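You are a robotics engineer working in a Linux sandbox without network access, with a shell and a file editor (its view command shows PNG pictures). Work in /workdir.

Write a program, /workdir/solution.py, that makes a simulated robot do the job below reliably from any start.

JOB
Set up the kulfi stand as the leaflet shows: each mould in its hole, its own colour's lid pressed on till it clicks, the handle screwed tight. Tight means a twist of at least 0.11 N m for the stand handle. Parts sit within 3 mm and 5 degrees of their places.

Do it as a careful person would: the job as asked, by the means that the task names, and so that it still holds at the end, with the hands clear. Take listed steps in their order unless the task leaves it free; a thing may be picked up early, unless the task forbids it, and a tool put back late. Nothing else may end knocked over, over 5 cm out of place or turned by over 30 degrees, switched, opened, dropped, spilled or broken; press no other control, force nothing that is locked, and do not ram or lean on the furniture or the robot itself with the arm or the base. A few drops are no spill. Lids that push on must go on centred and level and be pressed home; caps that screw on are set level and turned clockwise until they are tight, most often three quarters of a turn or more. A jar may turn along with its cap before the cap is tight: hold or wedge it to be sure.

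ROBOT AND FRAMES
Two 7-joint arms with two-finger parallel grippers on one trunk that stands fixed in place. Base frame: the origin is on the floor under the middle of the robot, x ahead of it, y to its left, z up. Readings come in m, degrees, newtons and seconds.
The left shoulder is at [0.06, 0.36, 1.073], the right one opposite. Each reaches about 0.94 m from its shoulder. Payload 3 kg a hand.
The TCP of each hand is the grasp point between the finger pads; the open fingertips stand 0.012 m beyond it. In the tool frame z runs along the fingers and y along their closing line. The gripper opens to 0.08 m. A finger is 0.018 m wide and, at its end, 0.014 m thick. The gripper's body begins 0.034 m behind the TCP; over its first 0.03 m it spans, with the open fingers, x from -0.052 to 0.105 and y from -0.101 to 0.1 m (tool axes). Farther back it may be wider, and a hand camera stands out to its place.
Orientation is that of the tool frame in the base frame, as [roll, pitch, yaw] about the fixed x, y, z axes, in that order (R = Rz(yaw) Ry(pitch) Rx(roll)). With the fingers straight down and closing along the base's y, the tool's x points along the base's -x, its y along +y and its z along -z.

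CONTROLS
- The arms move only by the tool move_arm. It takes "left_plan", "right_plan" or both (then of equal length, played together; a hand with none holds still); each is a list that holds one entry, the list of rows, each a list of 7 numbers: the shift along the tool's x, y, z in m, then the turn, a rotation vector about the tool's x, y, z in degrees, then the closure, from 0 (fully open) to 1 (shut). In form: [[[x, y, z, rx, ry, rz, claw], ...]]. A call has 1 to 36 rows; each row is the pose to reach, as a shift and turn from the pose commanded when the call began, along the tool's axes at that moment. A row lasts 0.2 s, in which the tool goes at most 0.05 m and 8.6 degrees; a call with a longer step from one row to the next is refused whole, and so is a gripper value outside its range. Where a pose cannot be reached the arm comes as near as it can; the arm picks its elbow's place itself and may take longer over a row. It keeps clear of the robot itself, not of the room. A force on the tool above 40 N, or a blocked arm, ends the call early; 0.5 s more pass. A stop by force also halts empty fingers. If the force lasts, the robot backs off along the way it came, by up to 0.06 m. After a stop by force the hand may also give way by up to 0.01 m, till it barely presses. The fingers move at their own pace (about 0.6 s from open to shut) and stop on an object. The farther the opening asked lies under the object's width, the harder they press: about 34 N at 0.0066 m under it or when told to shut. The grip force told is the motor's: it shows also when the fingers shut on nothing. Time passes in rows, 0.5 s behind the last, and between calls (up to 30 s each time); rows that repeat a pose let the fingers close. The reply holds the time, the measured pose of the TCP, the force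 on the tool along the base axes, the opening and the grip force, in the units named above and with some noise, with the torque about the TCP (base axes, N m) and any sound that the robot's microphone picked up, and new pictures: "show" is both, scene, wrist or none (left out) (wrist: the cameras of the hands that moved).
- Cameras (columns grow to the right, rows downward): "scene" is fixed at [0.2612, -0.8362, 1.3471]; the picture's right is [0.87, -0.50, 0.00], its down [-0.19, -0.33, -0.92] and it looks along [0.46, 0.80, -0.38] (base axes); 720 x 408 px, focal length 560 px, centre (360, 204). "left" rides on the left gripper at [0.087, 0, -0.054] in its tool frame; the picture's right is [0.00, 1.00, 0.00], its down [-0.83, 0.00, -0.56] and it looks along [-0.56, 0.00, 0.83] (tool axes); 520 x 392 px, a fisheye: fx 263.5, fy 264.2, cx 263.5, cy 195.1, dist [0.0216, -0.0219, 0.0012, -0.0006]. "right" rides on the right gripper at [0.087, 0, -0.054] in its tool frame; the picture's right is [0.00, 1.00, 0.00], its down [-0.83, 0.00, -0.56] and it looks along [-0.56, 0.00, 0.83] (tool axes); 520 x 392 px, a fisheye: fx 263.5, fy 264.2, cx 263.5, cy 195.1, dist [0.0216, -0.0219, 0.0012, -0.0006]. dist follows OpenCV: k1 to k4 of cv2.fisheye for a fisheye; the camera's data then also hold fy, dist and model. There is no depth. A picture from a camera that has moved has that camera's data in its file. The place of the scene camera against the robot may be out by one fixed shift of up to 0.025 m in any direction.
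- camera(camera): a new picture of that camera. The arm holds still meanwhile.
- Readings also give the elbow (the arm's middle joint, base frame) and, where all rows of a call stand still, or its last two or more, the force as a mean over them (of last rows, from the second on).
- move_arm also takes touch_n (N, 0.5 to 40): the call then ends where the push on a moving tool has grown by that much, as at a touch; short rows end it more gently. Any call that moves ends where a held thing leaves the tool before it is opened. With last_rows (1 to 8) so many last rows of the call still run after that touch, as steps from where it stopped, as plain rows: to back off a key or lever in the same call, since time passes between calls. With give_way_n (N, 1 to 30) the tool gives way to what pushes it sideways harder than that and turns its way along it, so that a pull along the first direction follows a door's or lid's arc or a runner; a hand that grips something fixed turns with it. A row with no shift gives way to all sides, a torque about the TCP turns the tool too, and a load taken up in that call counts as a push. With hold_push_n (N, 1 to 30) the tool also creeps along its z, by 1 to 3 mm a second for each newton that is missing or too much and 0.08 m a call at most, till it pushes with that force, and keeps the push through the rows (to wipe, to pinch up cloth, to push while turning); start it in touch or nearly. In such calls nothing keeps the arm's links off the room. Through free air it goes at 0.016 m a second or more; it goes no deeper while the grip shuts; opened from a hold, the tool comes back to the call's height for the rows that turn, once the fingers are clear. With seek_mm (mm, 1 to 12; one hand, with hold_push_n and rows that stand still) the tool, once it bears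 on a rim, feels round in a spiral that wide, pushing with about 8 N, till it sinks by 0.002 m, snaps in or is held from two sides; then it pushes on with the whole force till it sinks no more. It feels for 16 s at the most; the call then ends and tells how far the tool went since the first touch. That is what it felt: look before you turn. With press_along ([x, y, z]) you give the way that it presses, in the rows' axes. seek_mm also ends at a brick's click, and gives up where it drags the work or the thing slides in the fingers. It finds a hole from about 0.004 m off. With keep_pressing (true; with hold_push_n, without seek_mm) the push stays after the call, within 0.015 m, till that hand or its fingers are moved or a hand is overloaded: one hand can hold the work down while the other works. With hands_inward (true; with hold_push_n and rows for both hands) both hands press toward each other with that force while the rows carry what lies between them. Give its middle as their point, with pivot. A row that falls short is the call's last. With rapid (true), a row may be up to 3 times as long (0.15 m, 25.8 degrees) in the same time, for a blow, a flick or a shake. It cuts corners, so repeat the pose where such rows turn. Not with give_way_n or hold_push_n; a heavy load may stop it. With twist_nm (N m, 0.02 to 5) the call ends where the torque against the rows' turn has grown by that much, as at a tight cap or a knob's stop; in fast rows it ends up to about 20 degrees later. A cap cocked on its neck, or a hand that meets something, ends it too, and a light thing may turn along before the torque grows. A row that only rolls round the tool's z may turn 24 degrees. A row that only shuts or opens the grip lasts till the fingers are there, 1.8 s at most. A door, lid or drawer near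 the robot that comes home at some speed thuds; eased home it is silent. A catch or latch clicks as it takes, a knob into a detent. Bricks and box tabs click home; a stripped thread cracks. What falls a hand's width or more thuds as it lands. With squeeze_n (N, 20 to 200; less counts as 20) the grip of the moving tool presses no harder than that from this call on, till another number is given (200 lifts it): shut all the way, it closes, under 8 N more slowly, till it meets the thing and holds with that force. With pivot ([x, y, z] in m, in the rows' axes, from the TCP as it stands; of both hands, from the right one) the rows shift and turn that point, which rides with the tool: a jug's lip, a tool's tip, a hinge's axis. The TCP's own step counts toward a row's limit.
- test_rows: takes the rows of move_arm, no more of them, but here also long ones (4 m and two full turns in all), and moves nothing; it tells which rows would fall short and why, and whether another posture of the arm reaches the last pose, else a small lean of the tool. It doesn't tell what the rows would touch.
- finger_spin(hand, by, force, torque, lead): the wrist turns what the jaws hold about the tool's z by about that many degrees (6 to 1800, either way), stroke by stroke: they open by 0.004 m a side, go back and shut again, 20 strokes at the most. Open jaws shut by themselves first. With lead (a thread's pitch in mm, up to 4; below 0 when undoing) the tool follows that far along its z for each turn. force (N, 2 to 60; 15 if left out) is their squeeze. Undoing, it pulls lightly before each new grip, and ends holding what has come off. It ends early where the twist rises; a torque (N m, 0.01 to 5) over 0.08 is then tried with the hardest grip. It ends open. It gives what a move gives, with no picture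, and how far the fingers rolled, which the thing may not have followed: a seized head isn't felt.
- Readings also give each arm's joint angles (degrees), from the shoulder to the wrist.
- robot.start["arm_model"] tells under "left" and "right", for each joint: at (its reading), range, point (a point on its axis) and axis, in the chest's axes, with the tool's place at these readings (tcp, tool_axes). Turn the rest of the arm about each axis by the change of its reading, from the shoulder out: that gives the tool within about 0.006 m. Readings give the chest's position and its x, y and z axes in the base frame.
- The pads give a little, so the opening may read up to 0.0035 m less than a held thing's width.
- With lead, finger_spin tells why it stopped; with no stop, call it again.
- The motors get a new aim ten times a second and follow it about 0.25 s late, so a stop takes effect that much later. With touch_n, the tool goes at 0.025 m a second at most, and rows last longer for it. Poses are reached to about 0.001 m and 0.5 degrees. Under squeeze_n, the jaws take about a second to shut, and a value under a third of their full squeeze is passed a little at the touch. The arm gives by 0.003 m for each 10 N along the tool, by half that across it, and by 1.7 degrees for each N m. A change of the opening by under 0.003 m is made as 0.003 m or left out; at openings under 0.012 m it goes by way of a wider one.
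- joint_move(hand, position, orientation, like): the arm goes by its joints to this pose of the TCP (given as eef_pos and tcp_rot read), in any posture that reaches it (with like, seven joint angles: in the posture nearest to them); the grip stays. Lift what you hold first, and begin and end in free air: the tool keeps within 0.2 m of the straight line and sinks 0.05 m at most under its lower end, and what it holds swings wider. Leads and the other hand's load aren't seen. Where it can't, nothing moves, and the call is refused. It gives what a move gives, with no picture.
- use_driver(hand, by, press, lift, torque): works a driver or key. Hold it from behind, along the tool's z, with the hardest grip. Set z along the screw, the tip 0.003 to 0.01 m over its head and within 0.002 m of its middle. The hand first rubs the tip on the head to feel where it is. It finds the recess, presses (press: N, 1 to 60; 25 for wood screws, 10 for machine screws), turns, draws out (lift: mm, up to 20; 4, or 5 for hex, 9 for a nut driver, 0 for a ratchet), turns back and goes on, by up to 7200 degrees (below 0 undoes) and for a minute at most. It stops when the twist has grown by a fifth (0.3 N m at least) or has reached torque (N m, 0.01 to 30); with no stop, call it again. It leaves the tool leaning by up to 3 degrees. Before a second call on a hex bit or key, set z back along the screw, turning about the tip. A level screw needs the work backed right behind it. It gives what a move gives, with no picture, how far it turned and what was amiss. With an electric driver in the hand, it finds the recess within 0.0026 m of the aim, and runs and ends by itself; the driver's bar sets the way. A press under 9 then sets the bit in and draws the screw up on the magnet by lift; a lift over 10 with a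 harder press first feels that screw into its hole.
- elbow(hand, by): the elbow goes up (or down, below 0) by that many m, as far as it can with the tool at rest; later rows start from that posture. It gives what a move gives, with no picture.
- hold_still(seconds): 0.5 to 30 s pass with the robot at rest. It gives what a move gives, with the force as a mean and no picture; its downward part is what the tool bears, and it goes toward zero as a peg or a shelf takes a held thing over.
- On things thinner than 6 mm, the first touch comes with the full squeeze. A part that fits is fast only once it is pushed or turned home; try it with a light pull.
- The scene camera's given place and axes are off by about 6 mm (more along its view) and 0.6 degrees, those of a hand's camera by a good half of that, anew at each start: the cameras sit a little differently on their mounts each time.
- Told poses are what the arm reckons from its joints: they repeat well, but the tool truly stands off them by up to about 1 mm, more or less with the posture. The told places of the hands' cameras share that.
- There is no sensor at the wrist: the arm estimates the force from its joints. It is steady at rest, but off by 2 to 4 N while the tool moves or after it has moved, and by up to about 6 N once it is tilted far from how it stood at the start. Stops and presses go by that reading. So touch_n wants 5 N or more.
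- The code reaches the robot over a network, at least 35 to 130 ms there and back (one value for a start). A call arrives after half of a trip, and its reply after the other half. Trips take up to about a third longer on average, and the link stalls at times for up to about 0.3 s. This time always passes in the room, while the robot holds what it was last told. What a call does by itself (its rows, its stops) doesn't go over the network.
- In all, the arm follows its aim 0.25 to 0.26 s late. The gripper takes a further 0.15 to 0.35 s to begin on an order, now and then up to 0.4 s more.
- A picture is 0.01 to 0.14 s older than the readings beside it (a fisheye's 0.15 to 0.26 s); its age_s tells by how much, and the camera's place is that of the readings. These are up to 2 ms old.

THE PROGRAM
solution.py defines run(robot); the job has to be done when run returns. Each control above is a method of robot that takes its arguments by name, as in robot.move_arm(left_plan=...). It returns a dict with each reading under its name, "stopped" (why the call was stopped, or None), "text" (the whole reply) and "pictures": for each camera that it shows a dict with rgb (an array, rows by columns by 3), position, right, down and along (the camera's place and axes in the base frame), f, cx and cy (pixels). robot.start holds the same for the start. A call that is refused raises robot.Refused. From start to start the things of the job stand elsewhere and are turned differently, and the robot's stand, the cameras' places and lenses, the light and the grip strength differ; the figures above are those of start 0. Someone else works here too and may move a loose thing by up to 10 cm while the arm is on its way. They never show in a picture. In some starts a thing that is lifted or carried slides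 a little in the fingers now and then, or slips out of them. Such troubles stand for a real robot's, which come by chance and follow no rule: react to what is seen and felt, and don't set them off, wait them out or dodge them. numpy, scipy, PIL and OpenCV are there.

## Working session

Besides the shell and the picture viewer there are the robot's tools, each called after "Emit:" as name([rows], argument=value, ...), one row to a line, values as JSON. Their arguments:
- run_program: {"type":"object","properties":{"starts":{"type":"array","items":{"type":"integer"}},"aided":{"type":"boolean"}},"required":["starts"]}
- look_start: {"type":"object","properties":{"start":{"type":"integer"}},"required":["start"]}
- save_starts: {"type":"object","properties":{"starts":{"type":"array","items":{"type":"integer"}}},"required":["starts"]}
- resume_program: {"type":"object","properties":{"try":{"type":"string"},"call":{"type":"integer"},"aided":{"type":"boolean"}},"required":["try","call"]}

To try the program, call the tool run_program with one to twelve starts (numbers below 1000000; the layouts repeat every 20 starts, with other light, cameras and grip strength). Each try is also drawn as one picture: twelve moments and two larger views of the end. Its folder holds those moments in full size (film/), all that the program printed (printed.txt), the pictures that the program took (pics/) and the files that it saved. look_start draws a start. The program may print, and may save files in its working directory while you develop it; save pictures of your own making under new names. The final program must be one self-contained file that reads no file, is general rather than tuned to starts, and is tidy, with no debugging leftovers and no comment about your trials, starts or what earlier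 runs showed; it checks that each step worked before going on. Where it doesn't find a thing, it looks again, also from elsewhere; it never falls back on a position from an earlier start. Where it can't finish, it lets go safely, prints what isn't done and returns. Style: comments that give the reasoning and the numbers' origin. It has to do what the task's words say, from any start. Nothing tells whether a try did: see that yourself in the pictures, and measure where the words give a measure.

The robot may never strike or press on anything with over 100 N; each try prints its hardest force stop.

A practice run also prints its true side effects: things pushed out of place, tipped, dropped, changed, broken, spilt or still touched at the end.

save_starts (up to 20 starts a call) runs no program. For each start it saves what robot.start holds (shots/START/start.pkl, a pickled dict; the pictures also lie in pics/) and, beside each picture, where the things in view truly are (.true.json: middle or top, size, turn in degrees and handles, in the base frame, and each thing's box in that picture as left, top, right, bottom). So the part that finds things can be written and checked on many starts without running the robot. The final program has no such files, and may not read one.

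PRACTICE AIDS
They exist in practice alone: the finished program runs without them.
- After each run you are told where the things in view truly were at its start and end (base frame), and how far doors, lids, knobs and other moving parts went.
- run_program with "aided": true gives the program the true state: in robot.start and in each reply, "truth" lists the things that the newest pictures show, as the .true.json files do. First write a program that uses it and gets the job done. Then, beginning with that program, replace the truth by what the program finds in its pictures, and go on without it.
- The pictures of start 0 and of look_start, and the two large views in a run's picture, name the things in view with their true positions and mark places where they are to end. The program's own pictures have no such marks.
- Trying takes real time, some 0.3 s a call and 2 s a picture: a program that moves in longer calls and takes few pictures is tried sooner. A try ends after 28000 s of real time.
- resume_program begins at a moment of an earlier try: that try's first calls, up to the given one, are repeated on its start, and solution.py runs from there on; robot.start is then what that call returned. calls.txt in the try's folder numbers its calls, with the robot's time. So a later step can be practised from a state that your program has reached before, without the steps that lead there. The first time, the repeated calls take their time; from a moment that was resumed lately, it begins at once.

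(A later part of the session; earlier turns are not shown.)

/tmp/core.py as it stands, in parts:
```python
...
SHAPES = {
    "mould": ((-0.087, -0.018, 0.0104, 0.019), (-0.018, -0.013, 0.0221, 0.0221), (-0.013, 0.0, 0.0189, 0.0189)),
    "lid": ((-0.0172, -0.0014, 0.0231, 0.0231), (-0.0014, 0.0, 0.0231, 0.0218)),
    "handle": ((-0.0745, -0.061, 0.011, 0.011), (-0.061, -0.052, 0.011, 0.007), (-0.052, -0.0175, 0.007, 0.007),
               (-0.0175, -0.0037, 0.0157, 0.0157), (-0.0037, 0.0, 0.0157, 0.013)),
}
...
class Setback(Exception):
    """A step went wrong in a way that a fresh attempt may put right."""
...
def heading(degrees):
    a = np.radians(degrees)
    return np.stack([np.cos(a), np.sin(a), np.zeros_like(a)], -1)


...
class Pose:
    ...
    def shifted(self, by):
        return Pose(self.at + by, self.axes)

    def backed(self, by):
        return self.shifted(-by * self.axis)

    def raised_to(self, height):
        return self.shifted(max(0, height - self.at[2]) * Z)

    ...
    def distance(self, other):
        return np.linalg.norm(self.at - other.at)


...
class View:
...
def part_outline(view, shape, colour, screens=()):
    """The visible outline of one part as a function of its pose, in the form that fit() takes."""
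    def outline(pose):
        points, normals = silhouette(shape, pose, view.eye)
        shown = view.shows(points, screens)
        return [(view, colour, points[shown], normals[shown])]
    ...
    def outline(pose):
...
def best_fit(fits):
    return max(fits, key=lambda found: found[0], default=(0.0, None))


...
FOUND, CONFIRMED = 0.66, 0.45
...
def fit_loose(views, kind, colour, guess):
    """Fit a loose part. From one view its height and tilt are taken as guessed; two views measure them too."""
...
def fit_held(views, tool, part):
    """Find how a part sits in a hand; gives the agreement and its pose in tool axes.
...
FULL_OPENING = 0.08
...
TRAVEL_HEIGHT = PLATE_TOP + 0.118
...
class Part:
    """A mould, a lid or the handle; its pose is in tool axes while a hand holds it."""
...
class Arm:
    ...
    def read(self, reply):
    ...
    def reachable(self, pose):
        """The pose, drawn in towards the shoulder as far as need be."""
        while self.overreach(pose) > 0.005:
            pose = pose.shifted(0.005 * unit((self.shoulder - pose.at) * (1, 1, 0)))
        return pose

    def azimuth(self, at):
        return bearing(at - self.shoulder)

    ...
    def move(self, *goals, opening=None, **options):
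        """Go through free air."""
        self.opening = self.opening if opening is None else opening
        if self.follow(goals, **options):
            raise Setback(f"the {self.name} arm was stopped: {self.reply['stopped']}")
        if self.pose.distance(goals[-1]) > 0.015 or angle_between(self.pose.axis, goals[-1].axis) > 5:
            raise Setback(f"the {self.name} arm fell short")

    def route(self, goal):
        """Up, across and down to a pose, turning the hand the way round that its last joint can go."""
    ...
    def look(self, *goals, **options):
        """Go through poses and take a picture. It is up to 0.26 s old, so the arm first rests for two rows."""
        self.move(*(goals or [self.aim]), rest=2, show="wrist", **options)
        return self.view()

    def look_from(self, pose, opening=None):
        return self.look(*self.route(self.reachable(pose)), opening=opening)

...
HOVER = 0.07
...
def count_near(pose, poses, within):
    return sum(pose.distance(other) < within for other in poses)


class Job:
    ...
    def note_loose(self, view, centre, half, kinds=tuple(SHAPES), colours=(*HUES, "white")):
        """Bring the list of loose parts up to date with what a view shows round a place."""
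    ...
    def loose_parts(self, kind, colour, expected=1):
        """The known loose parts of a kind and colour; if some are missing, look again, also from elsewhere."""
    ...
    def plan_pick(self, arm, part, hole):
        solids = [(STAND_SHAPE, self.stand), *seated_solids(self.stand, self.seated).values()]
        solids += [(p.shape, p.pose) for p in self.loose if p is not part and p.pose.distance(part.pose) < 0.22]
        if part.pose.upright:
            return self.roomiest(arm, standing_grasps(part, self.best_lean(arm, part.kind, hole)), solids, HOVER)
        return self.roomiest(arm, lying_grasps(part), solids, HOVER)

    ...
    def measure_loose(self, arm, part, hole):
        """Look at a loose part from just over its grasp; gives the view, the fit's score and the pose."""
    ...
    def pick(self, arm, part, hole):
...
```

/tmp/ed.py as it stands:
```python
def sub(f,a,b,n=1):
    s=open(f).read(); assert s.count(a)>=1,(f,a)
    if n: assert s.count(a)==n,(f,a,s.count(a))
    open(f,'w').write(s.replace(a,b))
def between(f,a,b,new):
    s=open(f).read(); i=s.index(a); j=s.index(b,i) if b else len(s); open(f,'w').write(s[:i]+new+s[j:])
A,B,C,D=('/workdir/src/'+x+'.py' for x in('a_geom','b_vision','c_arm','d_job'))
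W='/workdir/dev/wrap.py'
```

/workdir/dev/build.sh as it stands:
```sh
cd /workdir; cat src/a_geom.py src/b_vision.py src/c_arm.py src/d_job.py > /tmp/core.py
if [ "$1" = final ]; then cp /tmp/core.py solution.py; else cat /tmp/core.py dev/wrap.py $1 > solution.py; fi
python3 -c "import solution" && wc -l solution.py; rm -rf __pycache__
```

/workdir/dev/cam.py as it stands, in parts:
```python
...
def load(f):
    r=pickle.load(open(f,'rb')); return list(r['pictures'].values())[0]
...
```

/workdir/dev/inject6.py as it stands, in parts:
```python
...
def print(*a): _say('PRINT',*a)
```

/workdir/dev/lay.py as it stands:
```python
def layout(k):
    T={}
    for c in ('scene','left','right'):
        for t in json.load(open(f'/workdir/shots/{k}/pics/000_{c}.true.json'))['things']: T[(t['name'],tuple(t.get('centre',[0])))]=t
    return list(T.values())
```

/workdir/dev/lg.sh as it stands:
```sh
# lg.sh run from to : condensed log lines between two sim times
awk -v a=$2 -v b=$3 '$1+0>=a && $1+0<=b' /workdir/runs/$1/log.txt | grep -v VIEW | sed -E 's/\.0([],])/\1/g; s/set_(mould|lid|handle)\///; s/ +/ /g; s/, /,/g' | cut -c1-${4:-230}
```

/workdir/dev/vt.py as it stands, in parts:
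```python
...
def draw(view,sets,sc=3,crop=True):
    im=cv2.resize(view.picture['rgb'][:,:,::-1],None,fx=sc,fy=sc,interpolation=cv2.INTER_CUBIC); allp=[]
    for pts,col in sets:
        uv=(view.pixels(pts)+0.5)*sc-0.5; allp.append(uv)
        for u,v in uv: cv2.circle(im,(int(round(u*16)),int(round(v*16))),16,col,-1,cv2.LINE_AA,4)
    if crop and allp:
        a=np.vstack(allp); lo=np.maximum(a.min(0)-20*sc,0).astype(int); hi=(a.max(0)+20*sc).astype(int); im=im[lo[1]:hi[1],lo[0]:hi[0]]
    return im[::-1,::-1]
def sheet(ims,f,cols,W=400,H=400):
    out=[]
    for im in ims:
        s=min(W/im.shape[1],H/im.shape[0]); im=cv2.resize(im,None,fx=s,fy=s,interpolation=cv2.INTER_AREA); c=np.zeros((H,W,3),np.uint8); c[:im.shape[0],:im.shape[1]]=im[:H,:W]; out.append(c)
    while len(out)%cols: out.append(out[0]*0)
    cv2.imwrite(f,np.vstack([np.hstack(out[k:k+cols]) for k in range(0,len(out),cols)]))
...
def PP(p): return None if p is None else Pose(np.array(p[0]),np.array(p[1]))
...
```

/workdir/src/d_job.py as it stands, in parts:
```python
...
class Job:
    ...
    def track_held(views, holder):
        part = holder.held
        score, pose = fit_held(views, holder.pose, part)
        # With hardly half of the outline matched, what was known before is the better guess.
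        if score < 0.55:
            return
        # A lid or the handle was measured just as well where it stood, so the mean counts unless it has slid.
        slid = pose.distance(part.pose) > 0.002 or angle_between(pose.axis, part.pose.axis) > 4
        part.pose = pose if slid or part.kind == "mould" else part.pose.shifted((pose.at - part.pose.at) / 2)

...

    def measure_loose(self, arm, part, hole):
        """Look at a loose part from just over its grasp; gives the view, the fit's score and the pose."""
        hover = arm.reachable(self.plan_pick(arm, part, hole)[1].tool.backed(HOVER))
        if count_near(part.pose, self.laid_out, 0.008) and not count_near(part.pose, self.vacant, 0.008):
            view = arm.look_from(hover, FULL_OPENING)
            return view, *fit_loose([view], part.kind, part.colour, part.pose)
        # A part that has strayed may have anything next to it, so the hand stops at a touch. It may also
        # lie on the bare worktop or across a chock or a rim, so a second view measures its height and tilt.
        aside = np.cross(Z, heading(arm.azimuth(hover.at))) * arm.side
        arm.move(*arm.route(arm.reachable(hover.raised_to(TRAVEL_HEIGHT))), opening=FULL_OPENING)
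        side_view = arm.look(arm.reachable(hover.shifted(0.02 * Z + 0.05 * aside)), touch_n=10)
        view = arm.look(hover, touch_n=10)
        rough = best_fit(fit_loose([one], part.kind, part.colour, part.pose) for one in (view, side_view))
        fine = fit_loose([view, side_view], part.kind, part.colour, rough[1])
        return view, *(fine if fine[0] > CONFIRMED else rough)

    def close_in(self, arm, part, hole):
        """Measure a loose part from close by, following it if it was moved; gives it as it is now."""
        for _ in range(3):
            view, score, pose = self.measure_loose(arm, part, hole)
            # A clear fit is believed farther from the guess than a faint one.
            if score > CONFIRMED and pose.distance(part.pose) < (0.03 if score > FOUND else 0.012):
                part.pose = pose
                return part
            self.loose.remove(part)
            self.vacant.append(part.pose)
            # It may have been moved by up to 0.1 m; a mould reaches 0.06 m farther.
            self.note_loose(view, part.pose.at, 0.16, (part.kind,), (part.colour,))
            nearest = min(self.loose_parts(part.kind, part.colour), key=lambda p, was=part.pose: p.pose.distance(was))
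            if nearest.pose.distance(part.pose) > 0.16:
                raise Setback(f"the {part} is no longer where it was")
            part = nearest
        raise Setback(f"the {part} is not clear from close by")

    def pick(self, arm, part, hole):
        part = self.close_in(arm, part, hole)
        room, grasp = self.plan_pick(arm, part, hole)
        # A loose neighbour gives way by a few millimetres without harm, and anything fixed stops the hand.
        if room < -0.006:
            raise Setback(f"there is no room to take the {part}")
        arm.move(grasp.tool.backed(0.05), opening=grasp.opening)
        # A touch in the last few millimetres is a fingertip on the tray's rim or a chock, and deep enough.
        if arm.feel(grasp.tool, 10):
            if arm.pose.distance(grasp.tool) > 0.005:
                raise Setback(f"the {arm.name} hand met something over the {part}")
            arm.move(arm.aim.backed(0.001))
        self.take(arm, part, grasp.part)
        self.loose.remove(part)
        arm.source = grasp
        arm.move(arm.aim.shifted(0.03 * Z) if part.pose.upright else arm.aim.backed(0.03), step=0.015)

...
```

View /workdir/v/a840.png

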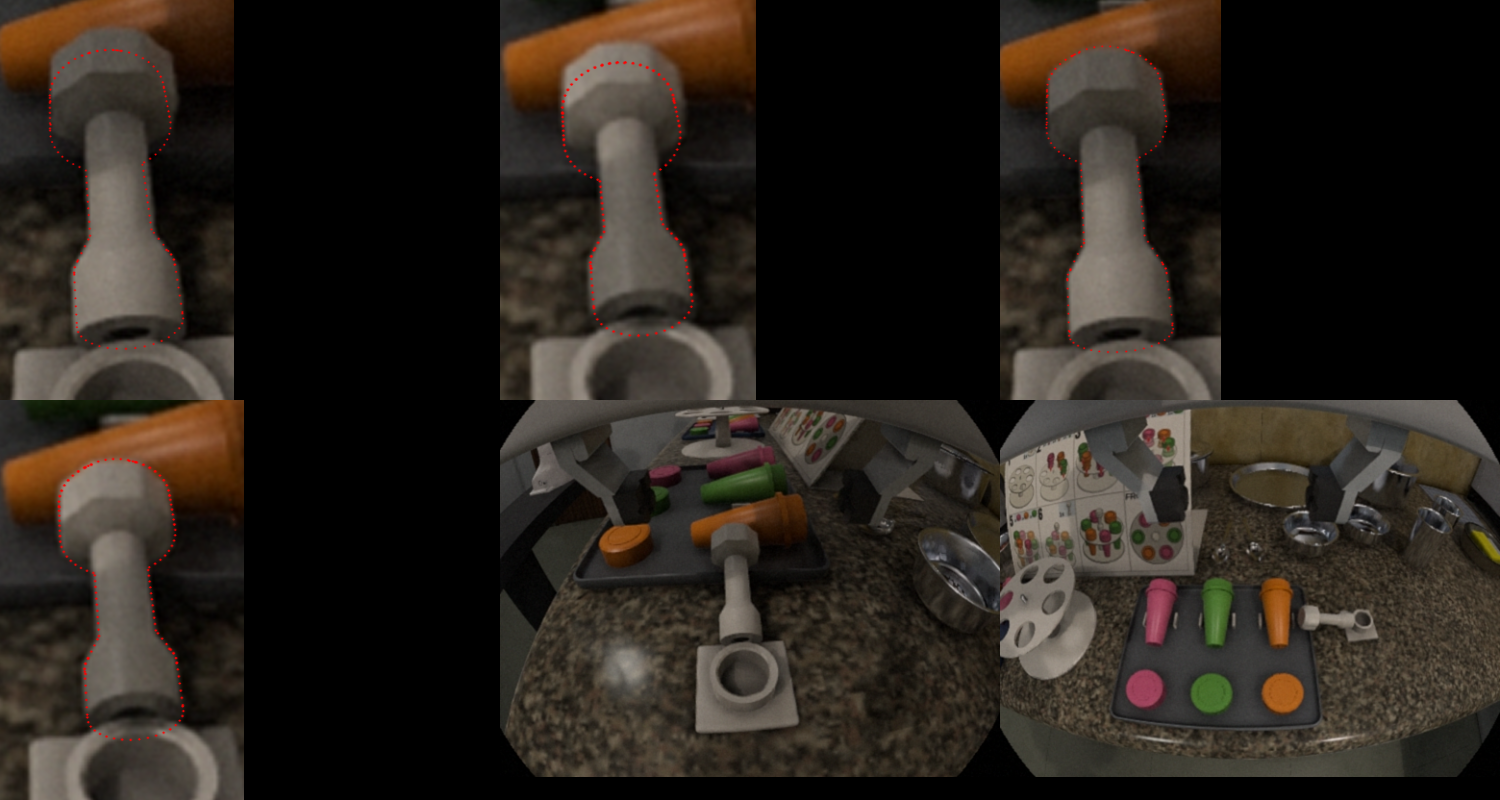

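```bash
cd /workdir && for s in 1063 1084 1126 1168; do echo == $s; cat runs/024_start$s/printed.txt; done; ls runs/024_start1084 | head; head -5 runs/024_start1084/calls.txt | cut -c1-400; cat /tmp/ps.py; grep -H -B14 "missed the .* lid" runs/01[4-7]*/log.txt | grep -E "PICK|missed|squeeze" | sed 's/runs\///; s/\/log.txt//' | cut -c1-190
```

```text
== 1063
Setback: the left hand missed the green lid.
Setback: the white handle slipped out of the right hand.
The kulfi stand is set up.
== 1084
Setback: the right hand missed the orange lid.
The kulfi stand is set up.
== 1126
Setback: the left hand missed the green lid.
Setback: the right arm was stopped: stopped in row 3 (right hand): the held thing left the tool; the commanded pose is now the measured one.
On the way back, the white handle slipped out of the right hand.
The kulfi stand is set up.
== 1168
Setback: the left hand missed the pink mould.
Setback: the left hand missed the pink lid.
The kulfi stand is set up.
calls.txt
film
film.png
pics
printed.txt
solution.py
1 1.2 s move_arm
2 2.6 s move_arm
3 4.2 s move_arm
4 7.2 s move_arm
5 10.2 s move_arm
import sys,cv2,numpy as np
ims=[]
for a in sys.argv[1:]:
    s,n=a.split(':')
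    for k in n.split(','):
        import glob; f=glob.glob(f'/workdir/runs/{s}/pics/{k}_*.png')[0]; im=cv2.imread(f)[::-1,::-1].copy(); im=cv2.resize(im,(390,294)); cv2.putText(im,s[-4:]+' '+k,(5,20),0,.6,(0,255,255),2); ims.append(im)
while len(ims)%4: ims.append(ims[0]*0)
cv2.imwrite('/workdir/v/ps.png',np.vstack([np.hstack(ims[k:k+4]) for k in range(0,len(ims),4)]))
014_start301- 411.2 #181 PICK right lid orange merit 12.0 [-5.0, -10.0, -0.0] [678.0, -250.1, 881.5] [-0.0, 0.0, 1.0] 
014_start301- 414.8 #182 PICK right lid orange merit 12.0 [-5.0, -10.0, -0.0] [677.5, -250.1, 881.5] [-0.0, -0.0, 1.0] 
014_start301- 420.3 #185     r pick 2 {'squeeze_n': 200} [677.1, -249.5, 881.3] [-180.0, 10.0, 174.8] w 0.0 F [-0.9, -0.5, 0.3] T -0.06 q [17.0, 25.0, -6.0, 118.0, -0.0, 28.0, 17.0]
014_start301: 421.9 #186 PRINT Setback: the right hand missed the orange lid.
014_start310- 311.5 #134 PICK right lid pink merit 12.0 [20.0, -10.0, 0.0] [617.1, -248.8, 881.5] [-0.0, 0.0, 1.0] 
014_start310- 315.9 #135 PICK right lid pink merit 12.0 [20.0, -10.0, 0.0] [617.2, -250.1, 881.6] [-0.0, -0.0, 1.0] 
014_start310- 321.9 #138     r pick 2 {'squeeze_n': 200} [617.2, -250.4, 881.4] [179.9, 10.0, -160.1] w 0.0 F [0.0, -0.1, 0.5] T 0.17 q [4.0, 17.0, 7.0, 131.0, -1.0, 22.0, -9.0]
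014_start310: 323.6 #139 PRINT Setback: the right hand missed the pink lid.
014_start311- 332.1 #148 PICK right lid orange merit 12.0 [0.0, -10.0, 0.0] [627.4, -400.6, 881.5] [-0.0, 0.0, 1.0] 
014_start311- 336.1 #149 PICK right lid orange merit 12.0 [0.0, -10.0, 0.0] [628.2, -400.5, 881.6] [-0.0, -0.0, 1.0] 
014_start311- 341.9 #152     r pick 2 {'squeeze_n': 200} [628.4, -400.5, 881.9] [180.0, 10.0, -179.8] w 0.0 F [-1.1, -0.7, 0.6] T 0.31 q [1.0, 17.0, -5.0, 130.0, 6.0, 22.0, -8.0]
014_start311: 343.5 #153 PRINT Setback: the right hand missed the orange lid.
015_start205- 472.4 #215 PICK right lid green merit 12.0 [0.0, -10.0, 0.0] [578.8, -221.7, 881.5] [0.0, -0.0, 1.0] err [0.8, -0.7, -0.0] tilt 0.0/0
015_start205- 476.3 #216 PICK right lid green merit 12.0 [0.0, -10.0, 0.0] [578.9, -221.4, 881.5] [-0.0, -0.0, 1.0] err [0.9, -0.4, 0.0] tilt 0.1/0
015_start205- 482.4 #219     r _pk/pick 2 {'squeeze_n': 200} [579.1, -221.1, 881.6] [-180.0, 9.9, -179.9] w 0.0 F [1.2, 0.7, 1.3] T 0.08 q [11.0, 13.0, 3.0, 137.0, -9.0, 21.0, 23.0]
015_start205: 484.1 #220 PRINT Setback: the right hand missed the green lid.
015_start218- 345.1 #153 PICK right lid orange merit 12.0 [0.0, -10.0, 0.0] [578.1, -449.7, 881.5] [0.0, -0.0, 1.0] err [0.1, 0.3, -0.0] tilt 0.0/0
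015_start218- 348.9 #154 PICK right lid orange merit 12.0 [0.0, -10.0, 0.0] [578.6, -449.5, 881.5] [-0.0, -0.0, 1.0] err [0.6, 0.5, 0.0] tilt 0.0/0
015_start218- 354.4 #157     r _pk/pick 2 {'squeeze_n': 200} [579.9, -449.4, 881.4] [-179.7, 9.8, -179.9] w 0.0 F [0.9, 0.5, 1.6] T 0.11 q [-28.0, 12.0, 17.0, 139.0, -6.0, 20.0, -6.0]
015_start218: 356.0 #158 PRINT Setback: the right hand missed the orange lid.
017_start587- 344.4 #145 PICK right lid orange merit 12.0 [0.0, -15.0, 0.0] [664.2, -286.1, 881.5] [-0.0, 0.0, 1.0] 
017_start587- 346.5 #146 PICK right lid orange merit 12.0 [0.0, -15.0, 0.0] [664.5, -285.9, 881.6] [-0.0, 0.0, 1.0] 
017_start587- 353.3 #150     r pick 2 {'squeeze_n': 200} [663.2, -285.5, 887.1] [179.9, 15.1, 179.9] w 0.0 F [-0.1, -1.1, -2.3] T 0.0 q [14.0, 21.0, -6.0, 126.0, 1.0, 18.0, 7.0]
017_start587: 354.9 #151 PRINT Setback: the right hand missed the orange lid.
017_start692- 321.7 #133 PICK left lid pink merit 12.0 [0.0, -10.0, 0.0] [576.2, 229.3, 881.5] [0.0, -0.0, 1.0] 
017_start692- 325.8 #134 PICK left lid pink merit 12.0 [0.0, -10.0, 0.0] [577.8, 229.7, 881.5] [0.0, -0.0, 1.0] 
017_start692- 332.1 #137     l pick 2 {'squeeze_n': 200} [577.9, 229.8, 881.7] [-179.8, 9.9, 179.9] w 0.0 F [-0.4, -0.1, 0.7] T -0.14 q [32.0, 13.0, -17.0, 138.0, 4.0, 20.0, 12.0]
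017_start692: 333.7 #138 PRINT Setback: the left hand missed the pink lid.
017_start713- 315.3 #135 PICK right lid pink merit 12.0 [25.0, -10.0, 0.0] [577.8, -190.1, 881.5] [-0.0, -0.0, 1.0] 
017_start713- 319.7 #136 PICK right lid pink merit 12.0 [25.0, -10.0, 0.0] [578.0, -190.6, 881.7] [-0.0, -0.0, 1.0] 
017_start713- 325.5 #139     r pick 2 {'squeeze_n': 200} [578.4, -190.4, 881.8] [-180.0, 9.9, -155.0] w 0.0 F [-1.3, -0.4, -1.1] T 0.03 q [2.0, 15.0, 15.0, 135.0, -7.0, 21.0, -3.0]
017_start713: 327.1 #140 PRINT Setback: the right hand missed the pink lid.
```

```bash
cd /workdir && grep -A12 "missed the green lid" runs/015_start205/log.txt | grep -E "PICK|LOOSE" | cut -c1-300; for s in 1063 1084 1126 1168; do echo == $s; ls runs/024_start$s/pics | grep png | sed 's/.png//; s/_left/l/; s/_right/r/' | tr '\n' ' '; echo; done
```

```text
 497.1 #226 LOOSE [('lg', [577.0, 200.0, 881.0]), ('lp', [579.0, -140.0, 881.0]), ('lo', [579.0, -301.0, 881.0]), ('lg', [637.0, -253.0, 881.0]), ('hw', [640.0, -433.0, 939.0])]
== 1063
000l 000r 000_scene 001l 002r 004l 006l 007l 010r 012r 013r 016l 017r 019l 028r 029l 037r 044r 047l 055r 056l 064r 071r 073l 081r 083l 090r 096r 098r 105l 107r 115l 121l 124r 131l 133r 139l 145l 147r 154l 156r 166l 171l 172l 174r 175r 180r 187r 188r 194r 200r 201r 207r 213r 216l 221l 228l 229l 234l 241l 242l 249l 252l 253r 255l 256l 262l 268l 270r 275r 279r 281l 282r 284r 285r 292l 293r 299l 304l 306r 
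== 1084
000l 000r 000_scene 001l 002r 004l 006l 007l 010r 012r 013r 016l 017r 019r 028l 029r 038l 044l 045l 054r 055l 064r 070r 073l 081r 082l 090r 096r 098l 109r 110l 118r 124r 125r 132l 133r 140l 146l 148r 155l 157r 163l 169l 170l 171r 173l 178l 185l 187r 195r 197l 198r 201r 202r 207r 214r 215r 220r 227r 228r 233r 240r 242l 247l 254l 255l 260l 267l 269r 274r 279r 281l 
== 1126
000l 000r 000_scene 001l 002r 004l 006l 007l 010r 012r 013r 016l 017r 019l 032r 033l 042r 048r 051l 059r 060l 068r 075r 079l 086r 088l 095r 101r 102r 110l 111r 119l 125l 128r 136l 137r 144l 150l 152r 159l 160r 167l 172l 173l 174r 176r 181r 188r 189r 195r 201r 202r 208r 214r 217l 222l 228l 230l 235l 242l 243l 250r 253l 254r 256l 257l 262l 269l 271r 279r 282l 283r 284r 289r 294r 298r 299r 
== 1168
000l 000r 000_scene 001l 002r 004l 006l 007l 010r 012r 013r 016l 017r 019r 028l 029r 038l 044l 047r 055l 057r 064l 071l 072l 080r 082l 089r 095r 098l 110l 112l 114r 116l 118l 126r 127l 134r 140r 142l 149r 151l 157r 163r 164r 171l 172r 179l 185l 186l 187r 188l 196l 198l 199r 202l 203l 208l 215l 216l 221l 228l 230r 236r 242r 243r 249r 255r 256r 261r 268r 270l 275l 282l 284r 289r 294r 296l 
```

```bash
cd /workdir && python3 /tmp/ps.py 024_start1063:242,252,255,256 024_start1084:187,197,198,202 024_start1126:243,253,256,257 024_start1168:188,198,202,203
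```

```text
(no output)
```

View /workdir/v/ps.png

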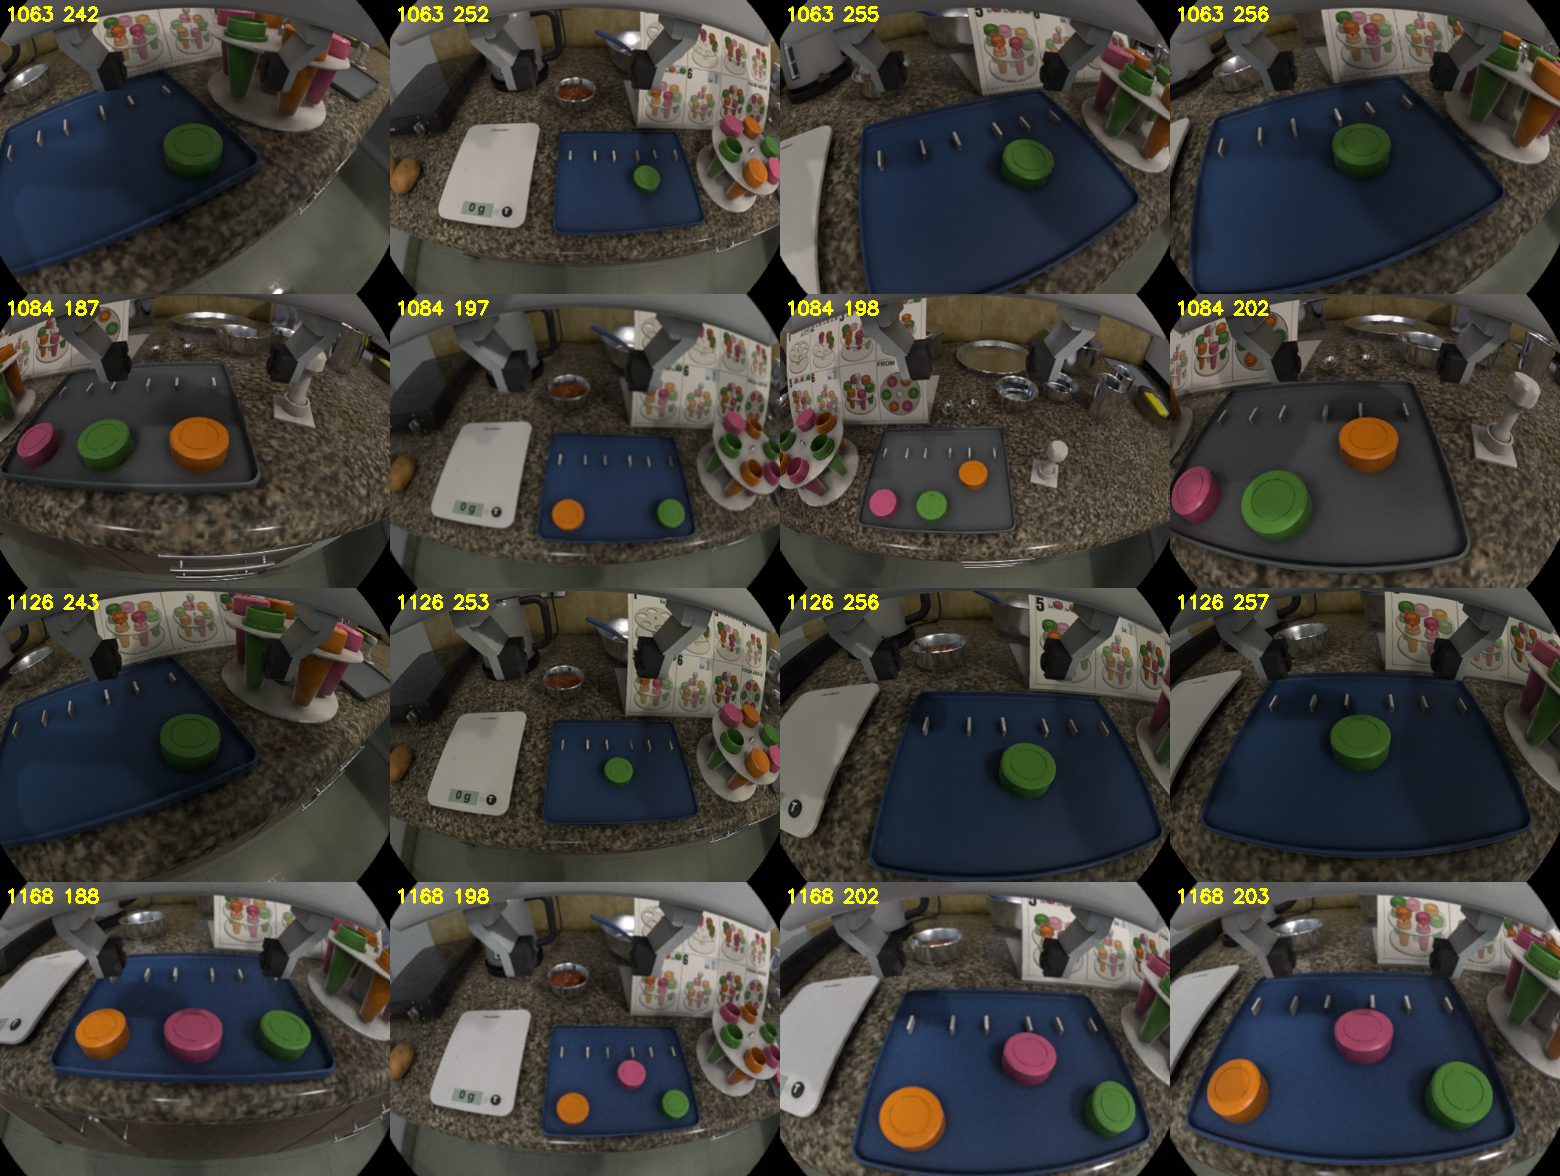

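```bash
cd /workdir && cat > /tmp/e7.py <<'E'
exec(open('/tmp/ed.py').read())
sub(D,'''        # With hardly half of the outline matched, what was known before is the better guess.
        if score < 0.55:
''','''        # With hardly half of the outline matched, what was known before is the better guess. The white
        # handle needs more, as the edges of the white plate behind it also fit its outline.
        if score < (0.65 if part.kind == "handle" else 0.55):
''')
between(D,'    def measure_loose(self','    def pick(self','''    def measure_loose(self, arm, part, hole):
        """Look at a loose part from just over its grasp; gives the view and its pose, None if it is not there."""
        hover = arm.reachable(self.plan_pick(arm, part, hole)[1].tool.backed(HOVER))
        if count_near(part.pose, self.laid_out, 0.008) and not count_near(part.pose, self.vacant, 0.008):
            views = [arm.look_from(hover, FULL_OPENING)]
        else:
            # A part that has strayed may have anything next to it, so the hand stops at a touch. It may also
            # lie on the bare worktop or across a chock or a rim, so a second view measures its height and tilt.
            aside = np.cross(Z, heading(arm.azimuth(hover.at))) * arm.side
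            arm.move(*arm.route(arm.reachable(hover.raised_to(TRAVEL_HEIGHT))), opening=FULL_OPENING)
            side_view = arm.look(arm.reachable(hover.shifted(0.02 * Z + 0.05 * aside)), touch_n=10)
            views = [arm.look(hover, touch_n=10), side_view]
        score, pose = best_fit(fit_loose([view], part.kind, part.colour, part.pose) for view in views)
        clear = score > FOUND
        if len(views) > 1:
            both = fit_loose(views, part.kind, part.colour, pose)
            if both[0] > CONFIRMED:
                (score, pose), clear = both, True
        # A fit that is clear, or that two views agree on, is believed farther from the guess than a faint one.
        there = score > CONFIRMED and pose.distance(part.pose) < (0.03 if clear else 0.012)
        return views[0], pose if there else None

    def close_in(self, arm, part, hole):
        """Measure a loose part from close by, following it if it was moved; gives it as it is now."""
        for _ in range(3):
            view, pose = self.measure_loose(arm, part, hole)
            if pose:
                part.pose = pose
                return part
            self.loose.remove(part)
            self.vacant.append(part.pose)
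            # It may have been moved by up to 0.1 m; a mould reaches 0.06 m farther.
            self.note_loose(view, part.pose.at, 0.16, (part.kind,), (part.colour,))
            nearest = min(self.loose_parts(part.kind, part.colour), key=lambda p, was=part.pose: p.pose.distance(was))
            if nearest.pose.distance(part.pose) > 0.16:
                raise Setback(f"the {part} is no longer where it was")
            part = nearest
        raise Setback(f"the {part} is not clear from close by")

''')
E
python3 /tmp/e7.py; awk 'length>120' src/*.py; grep -l "lid slipped" runs/*/printed.txt; grep -H "slipped" runs/*/printed.txt | grep -v "^runs/02[0-35]" | sed 's/runs\///; s/\/printed.txt//' | cut -c1-150
```

```text
runs/013_start200/printed.txt
runs/013_start205/printed.txt
runs/013_start207/printed.txt
runs/013_start213/printed.txt
runs/013_start216/printed.txt
runs/013_start218/printed.txt
runs/020_start801/printed.txt
runs/020_start802/printed.txt
runs/020_start803/printed.txt
runs/020_start804/printed.txt
runs/020_start806/printed.txt
runs/020_start809/printed.txt
runs/021_start801/printed.txt
runs/021_start806/printed.txt
runs/021_start811/printed.txt
runs/021_start815/printed.txt
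013_start200:115 Setback: the orange mould slipped out of the left hand.
013_start200:415 Setback: the orange lid slipped out of the right hand.
013_start205:138 Setback: the green mould slipped out of the left hand.
013_start205:361 Setback: the pink lid slipped out of the left hand.
013_start205:550 Setback: the white handle slipped out of the right hand.
013_start207:139 Setback: the green mould slipped out of the left hand.
013_start207:406 Setback: the green lid slipped out of the right hand.
013_start207:544 Setback: the white handle slipped out of the right hand.
013_start213:144 Setback: the green mould slipped out of the left hand.
013_start213:468 Setback: the orange lid slipped out of the left hand.
013_start213:552 Setback: the white handle slipped out of the right hand.
013_start216:368 Setback: the orange lid slipped out of the right hand.
013_start216:528 Setback: the white handle slipped out of the right hand.
013_start218:290 Setback: the green mould slipped out of the right hand.
013_start218:499 Setback: the green lid slipped out of the left hand.
013_start218:556 Setback: the white handle slipped out of the right hand.
015_start200:582 Setback: the white handle slipped out of the right hand.
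015_start205:712 Setback: the white handle slipped out of the right hand.
015_start213:614 Setback: the white handle slipped out of the right hand.
015_start218:641 Setback: the white handle slipped out of the right hand.
016_start314:93 On the way back, the orange mould slipped out of the right hand.
017_start566:42 Setback: the pink mould slipped out of the left hand.
024_start1063:Setback: the white handle slipped out of the right hand.
024_start1126:On the way back, the white handle slipped out of the right hand.
```

```bash
cd /workdir && sh dev/build.sh dev/inject6.py
```

```text
1526 solution.py
```

Emit:
run_program(starts=[840,858], aided=true)

```text
start 840: the program ran to its end; ended at 133 s after 55 calls; force stops 0; side effects: none; picture: runs/026_start840/film.png
truly, at the start (base frame, m): kulfi stand middle [0.744, -0.002, 0.907], turned -90.0 degrees; green kulfi mould middle [0.783, 0.31, 0.882], turned -88.0 degrees; orange kulfi mould middle [0.783, 0.23, 0.882], turned -88.0 degrees; pink kulfi mould middle [0.783, 0.15, 0.882], turned -88.0 degrees; green kulfi mould middle [0.772, -0.274, 0.882], turned -87.0 degrees; orange kulfi mould middle [0.772, -0.354, 0.882], turned -87.0 degrees; pink kulfi mould middle [0.772, -0.194, 0.882], turned -87.0 degrees; green mould lid middle [0.678, 0.15, 0.873], turned 180.0 degrees; orange mould lid middle [0.678, 0.31, 0.873], turned 180.0 degrees; pink mould lid middle [0.678, 0.23, 0.873], turned 180.0 degrees; green mould lid middle [0.668, -0.274, 0.873], turned -180.0 degrees; orange mould lid middle [0.668, -0.354, 0.873], turned -180.0 degrees; pink mould lid middle [0.668, -0.194, 0.873], turned -180.0 degrees; stand handle middle [0.764, -0.475, 0.902], turned -178.0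 degrees; kitchen scale tare button middle [0.664, 0.425, 0.879], slid to -0.0 (shut 0.0, open 0.002); grey tray middle [0.73, -0.274, 0.866], turned -90.0 degrees
truly, at the end (base frame, m): kulfi stand middle [0.737, 0.002, 0.907], turned -89.0 degrees; green kulfi mould middle [0.783, 0.31, 0.882], turned -88.0 degrees; orange kulfi mould middle [0.783, 0.23, 0.882], turned -88.0 degrees; pink kulfi mould middle [0.783, 0.15, 0.882], turned -88.0 degrees; green kulfi mould middle [0.772, -0.274, 0.882], turned -87.0 degrees; orange kulfi mould middle [0.772, -0.354, 0.882], turned -87.0 degrees; pink kulfi mould middle [0.772, -0.194, 0.882], turned -87.0 degrees; green mould lid middle [0.678, 0.15, 0.873], turned 180.0 degrees; orange mould lid middle [0.678, 0.31, 0.873], turned 180.0 degrees; pink mould lid middle [0.678, 0.23, 0.873], turned 180.0 degrees; green mould lid middle [0.668, -0.274, 0.873], turned -180.0 degrees; orange mould lid middle [0.668, -0.354, 0.873], turned -180.0 degrees; pink mould lid middle [0.668, -0.194, 0.873], turned -180.0 degrees; stand handle middle [0.737, 0.002, 0.983], turned -106.0 degrees; kulfi stand leaflet middle [0.955, -0.02, 0.993], turned -90.0 degrees; grey tray middle [0.73, -0.274, 0.866], turned -90.0 degrees
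truly, parts that move: kitchen scale tare button slides from 0 (shut) to 2 (open) mm: -0 at the start, -0 to -0 on the way, -0 at the end
handle on True

start 858: the program ran to its end; ended at 96 s after 40 calls; force stops 0; side effects: none; picture: runs/026_start858/film.png
truly, at the start (base frame, m): kulfi stand middle [0.623, -0.121, 0.907], turned -88.0 degrees; green kulfi mould middle [0.675, 0.22, 0.882], turned -86.0 degrees; orange kulfi mould middle [0.678, 0.14, 0.882], turned -86.0 degrees; pink kulfi mould middle [0.68, 0.06, 0.882], turned -86.0 degrees; green kulfi mould middle [0.682, -0.37, 0.882], turned -88.0 degrees; orange kulfi mould middle [0.682, -0.45, 0.882], turned -88.0 degrees; pink kulfi mould middle [0.682, -0.29, 0.882], turned -88.0 degrees; green mould lid middle [0.576, 0.056, 0.873], turned -178.0 degrees; orange mould lid middle [0.571, 0.216, 0.873], turned -178.0 degrees; pink mould lid middle [0.573, 0.136, 0.873], turned -178.0 degrees; green mould lid middle [0.578, -0.37, 0.873], turned 180.0 degrees; orange mould lid middle [0.578, -0.45, 0.873], turned 180.0 degrees; pink mould lid middle [0.578, -0.29, 0.873], turned -180.0 degrees; stand handle middle [0.627, -0.572, 0.902], turned -153.0 degrees; grey tray middle [0.64, -0.37, 0.866], turned -90.0 degrees; handle holder middle [0.627, -0.572, 0.869], turned -63.0 degrees
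truly, at the end (base frame, m): kulfi stand middle [0.623, -0.121, 0.907], turned -88.0 degrees; green kulfi mould middle [0.675, 0.22, 0.882], turned -86.0 degrees; orange kulfi mould middle [0.678, 0.14, 0.882], turned -86.0 degrees; pink kulfi mould middle [0.68, 0.06, 0.882], turned -86.0 degrees; green kulfi mould middle [0.682, -0.37, 0.882], turned -88.0 degrees; orange kulfi mould middle [0.682, -0.45, 0.882], turned -88.0 degrees; pink kulfi mould middle [0.682, -0.29, 0.882], turned -88.0 degrees; green mould lid middle [0.576, 0.056, 0.873], turned -178.0 degrees; orange mould lid middle [0.571, 0.216, 0.873], turned -178.0 degrees; pink mould lid middle [0.573, 0.136, 0.873], turned -178.0 degrees; green mould lid middle [0.578, -0.37, 0.873], turned 180.0 degrees; orange mould lid middle [0.578, -0.45, 0.873], turned 180.0 degrees; pink mould lid middle [0.578, -0.29, 0.873], turned 180.0 degrees; stand handle middle [0.623, -0.121, 0.983], turned -113.0 degrees; kulfi stand leaflet middle [0.855, -0.12, 0.993], turned -90.0 degrees; blue tray middle [0.635, 0.138, 0.866], turned -88.0 degrees
truly, parts that move: kitchen scale tare button slides from 0 (shut) to 2 (open) mm: -0 at the start, -0 to -0 on the way, -0 at the end
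handle on True
```

```bash
cd /workdir && sh dev/lg.sh 026_start840 64 200 230
```

```text
 66.8 #28 r _work/survey 3 [673.2,-313.7,1112.4] [179.8,5,-179.9] w 0.0504 F [-2.8,0.5,-0.3] T -0.03 q [10,7,-6,104,1,63,4] miss [-0.3,-1.3,0.4]
 66.8 #28 LOOSE [('mp',[826,150,889]),('mo',[827,229,888]),('mg',[827,310,888]),('lp',[679,229,882]),('lo',[678,309,881]),('lg',[678,150,881]),('mp',[816,-195,889]),('mo',[816,-356,888]),('mg',[816,-275,889]),('lp',[668,-195,882])
 66.8 #28 PICK right handle white merit 12.0 [97,-20,-0] [761.2,-389.8,880] [-0.12,0.99,0.09] err [4.7,-4.9,-6.3] tilt 85.0/78
 73.7 #29 r _work/pick/close_in/measure_loose 14 [768.6,-454.8,1061.2] [-179.9,19.6,-82.8] w 0.0799 F [-2.4,2.3,0] T -0.09 q [-12,37,-1,66,19,84,-113] miss [-0.5,-0,1.2]
 78.9 #30 r _work/pick/close_in/measure_loose 5 {'touch_n': 10} [761.6,-504.8,967] [179.7,20,-83.2] w 0.0799 F [-0.4,1.6,-0.5] T -0.06 q [-16,42,-1,72,20,76,-120] miss [-0.9,-0.4,0.1]
 82.1 #31 r _work/pick/close_in/measure_loose 4 {'touch_n': 10} [769.8,-455.1,946.8] [179.7,20,-83.2] w 0.0799 F [-1.3,-0.4,0.5] T -0.16 q [-12,42,0,75,20,71,-117] miss [0.7,-0.3,-0.1]
 82.1 #31 PICK right handle white merit 12.0 [100,-10,0] [754.5,-388,891] [-0.18,0.97,0.18] err [0.1,-2.3,1.3] tilt 79.7/78
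 83.5 #32 r _work/pick 2 [763.8,-436.5,938] [-179.7,10.1,-80] w 0.0562 F [-2.2,-1.4,1.1] T -0.14 q [-7,38,-2,83,12,63,-114] miss [0.6,-0.4,-0]
 86.3 #33 r _work/pick 11 {'touch_n': 10} [761.6,-427.4,888.9] [180,10,-79.7] w 0.0562 F [-1.7,-0.2,1.4] T -0.03 q [-5,41,-4,85,14,58,-116] miss [-0,0.2,0.1]
 87.7 #34 r _work/pick 2 {'squeeze_n': 200} [761.5,-427.4,888.7] [180,10,-79.7] w 0.018 F [-1.8,-0.2,1.4] T -0.02 q [-5,41,-4,85,14,58,-116]
 88.7 #35 r _work/pick 2 [762.2,-433,918.3] [179.9,10,-79.7] w 0.018 F [-2.3,-0.1,-0.3] T -0.11 q [-5,39,-4,84,13,61,-115] miss [-0.4,-0.4,-0.1]
 92.5 #36 r _work/hand_over 15 [703.1,-9.5,1060.5] [-179.8,53.3,-89.9] w 0.018 F [-0.3,0.8,-2.8] T -0.05 q [6,28,18,93,55,53,-102] miss [-0.4,0.3,-0.2]
 96.5 #37 l _work/hand_over 17 [703.4,40.3,1119.7] [-179.8,46.2,90.3] w 0.0641 F [1.4,0.1,-0.6] T -0.03 q [14,22,4,90,49,62,-94] miss [0.4,0,-0]
 97.7 #38 r _work/hand_over 3 [703.1,-9.4,1060] [179.7,53.6,-90.3] w 0.018 F [-1,-0.7,-2.9] T -0.16 q [5,28,18,93,55,54,-102] miss [-0.2,0.2,-0.6]
 97.7 #38 HELD handle q 0.47 change [-1.7,0.1,0.8] [0,0.2,-1] | fit err [0.6,-1.6,-0] tilt 36.3/35 | prior err [0.1,-3.1,-1] tilt 36.1/35 kept
 100.8 #39 l _work/hand_over 1 [702.9,28.1,1103.3] [-179.8,46.2,89.8] w 0.0641 F [0.5,-0.8,-0.5] T -0.04 q [14,24,5,90,50,60,-95] miss [-0.4,-0.1,-0]
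 102.5 #40 l _work/hand_over 5 {'touch_n': 10} [703.3,13.4,1082.8] [-179.8,46.2,89.9] w 0.0641 F [0.4,-1.4,-2.4] T -0.05 q [15,26,6,90,50,58,-95] miss [0.1,-0.1,-0.3]
 104.4 #41 l _work/hand_over 2 {'squeeze_n': 200} [703.3,13.4,1083] [-179.8,46.2,89.9] w 0.0302 F [0.4,-1.2,-2.1] T -0.03 q [15,26,6,90,50,58,-95]
 106.0 #42 r _work/hand_over 2 [703.1,-9.5,1060] [179.7,53.6,-90.3] w 0.0601 F [-1.1,-0.6,-1.8] T -0.25 q [5,28,18,93,55,54,-102]
 109.8 #43 r _work/hand_over 16 [673.7,-312.4,1111.2] [-179.9,5.3,179.9] w 0.0601 F [-3,0.1,1.1] T -0.08 q [6,7,-1,105,-0,63,5] miss [0.2,0,-0.8]
 109.8 #43 PLACE left handle None merit 12.0 [-30,-10,0] tilt 0
 113.1 #44 l _work/seat_handle/lower_on/line_up 13 [743.9,-2.2,1054.1] [-179.8,10.2,150.3] w 0.0302 F [0.4,0.1,-0.8] T -0.12 q [39,39,-16,68,12,64,-7] miss [0.4,0.2,-0.1]
 113.1 #44 HELD handle q 0.56 change [0.7,1.4,2.1] [0.1,-33.9,-0] | fit err [21.5,-11,3.5] tilt 36.4/1 | prior err [1.9,-1.3,-1.6] tilt 0.2/1 kept
 113.1 #44 STAND q 0.83 moved 0.6 err [-0.1,-0.5,-0] tilt 0.0/0 yaw 30.6
 115.2 #45 l _work/seat_handle/lower_on 2 [744,-2.5,1031.2] [-179.8,10.2,150.3] w 0.0302 F [0.5,0.8,-1.3] T 0.02 q [39,40,-16,71,12,61,-8] miss [0,0,-0]
 117.3 #46 l _work/seat_handle/lower_on 10 {'touch_n': 7} [744.3,-2.7,1017.5] [179.9,9.9,149.8] w 0.0302 F [0.4,-1,-0.5] T -0.07 q [38,40,-16,71,12,60,-8] stopped in row 8 (left hand): the force on the tool changed by as much as w
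 118.2 #47 l _work/seat_handle/lower_on 1 [744.3,-1.7,1054.1] [179.9,9.9,149.8] w 0.0302 F [2.4,-1.2,-0.5] T 0.01 q [38,39,-16,68,11,64,-8] miss [0,1,-0.1]
 118.2 #47 PLACE left handle None merit 12.0 [-30,-10,0] tilt 0
 119.4 #48 l _work/seat_handle/lower_on/line_up 3 [743.9,-2.2,1054.6] [179.9,9.9,150.3] w 0.0302 F [2.6,-0.6,-0.5] T -0.1 q [38,39,-16,68,11,64,-7] miss [-0.1,0.3,0.4]
 119.4 #48 HELD handle q 0.56 change [8.8,-0.5,-3.3] [0.1,-29.8,-0] | fit err [10.5,-6.8,5.1] tilt 31.2/1 | prior err [1.8,-1.1,-2.1] tilt 0.2/1 kept
 119.4 #48 STAND q 0.82 moved 1.6 err [0.8,-0.3,-0] tilt 0.0/0 yaw 30.6
 121.5 #49 l _work/seat_handle/lower_on 2 [742.3,-2.1,1030.3] [-180,10.1,149.9] w 0.0302 F [0.2,-1,-1.5] T -0.05 q [38,39,-15,71,12,61,-8] miss [-0.6,-0.8,-0.9]
 123.7 #50 l _work/seat_handle/lower_on 10 {'touch_n': 7} [743,-2.3,1015.7] [-180,10.1,149.9] w 0.0302 F [2,-0.7,-0.7] T -0.13 q [38,40,-15,72,12,59,-8] stopped in row 8 (left hand): the force on the tool changed by as much as was
 125.1 #51 l _work 2 [742.8,-1.7,1017.7] [-180,10.2,149.9] w 0.0504 F [2.6,-0.8,-1.5] T 0.03 q [38,40,-15,72,12,59,-8]
 126.7 #52 l _work 5 [742.7,-1.3,1092.3] [-180,10.2,149.9] w 0.0504 F [0.4,-1.6,-1.7] T 0.02 q [37,38,-15,64,10,69,-7] miss [-0.3,1,1.6]
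 126.7 #52 STAND q 0.77 moved 6.4 err [0.3,-1.3,-0] tilt 0.0/0 yaw 31.1
 126.7 #52 SEATED None handle False q 0.30 [0.1,-0.2,0.6]
 126.7 #52 PRINT Setback: the white handle does not sit in its place.
 127.7 #53 l _work/recover/withdraw 2 [734.8,2.9,1141.8] [-180,10.2,149.9] w 0.0504 F [1.1,-0.4,-1.7] T -0.02 q [37,36,-15,60,10,75,-6] miss [-0.4,0.3,1.1]
 130.1 #54 l _work/recover/withdraw/park 8 [667.3,311.1,1112.8] [-179.8,4.9,180] w 0.0504 F [-0.4,-0.7,-1.4] T 0.01 q [28,7,-25,106,3,63,2] miss [-0,0.4,0.8]
 132.7 #55 l _work/look_at_place 10 [737.1,0.5,1086.8] [179.9,9.9,152.1] w 0.0504 F [0.8,0.7,-1.3] T 0.0 q [37,36,-14,67,9,68,-4] miss [-0.2,-0.2,-0.2]
 132.7 #55 STAND q 0.84 moved 0.5 err [0.3,-0.9,-0] tilt 0.0/0 yaw 31.1
 132.7 #55 SEATED None handle True q 0.41 [0.5,-0.3,2.9]
 132.7 #55 PRINT Not done: rest.
```

```bash
cd /workdir && cat > /tmp/hb0.py <<'E'
exec(open('/workdir/dev/vt.py').read())
import os
out=[]
for f in sorted(glob.glob('/workdir/runs/01[2467]_*/views.pkl')):
    run=f.split('/')[-2]
    D=pickle.load(open(f,'rb'))
    k=[i for i,d in enumerate(D) if 'line_up' in d['who'] and any(x[0]=='handle' for x in d['held'].values())]
    if k: out.append((run,D[k[0]]))
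pickle.dump(out,open('/tmp/hb.pkl','wb')); print(len(out))
E
python3 /tmp/hb0.py; cat > /tmp/hb.py <<'E'
exec(open('/workdir/dev/vt.py').read())
def mk(d):
    pic=dict(d['pic']); pic['rgb']=cv2.imdecode(pic['rgb'],cv2.IMREAD_COLOR)
    a=Arm.__new__(Arm); a.name=d['hand']; a.pose=PP(d['tool']); a.width=d['width']; a.mount_error=PP(d['mount']); a.reply={'pictures':{a.name:pic}}
    v=a.view(); v.prior=PP(d['held'][a.name][2]); v.d=d; return v
S=[(r,mk(d)) for r,d in pickle.load(open('/tmp/hb.pkl','rb'))]
if __name__=='__main__':
    ims=[]
    for r,v in S[:8]:
        p=v.tool@v.prior; pts=part_outline(v,SHAPES['handle'],'white')(p)[0][2]
        q,l=fit_held([v],v.tool,Part('handle','white',v.prior)); pts2=part_outline(v,SHAPES['handle'],'white')(v.tool@l)[0][2]
        ims.append(draw(v,[(pts,(0,0,255)),(pts2,(0,255,0))],sc=5))
    sheet(ims,'/workdir/v/hb.png',4,420,620)
E
python3 /tmp/hb.py
```

```text
48
```

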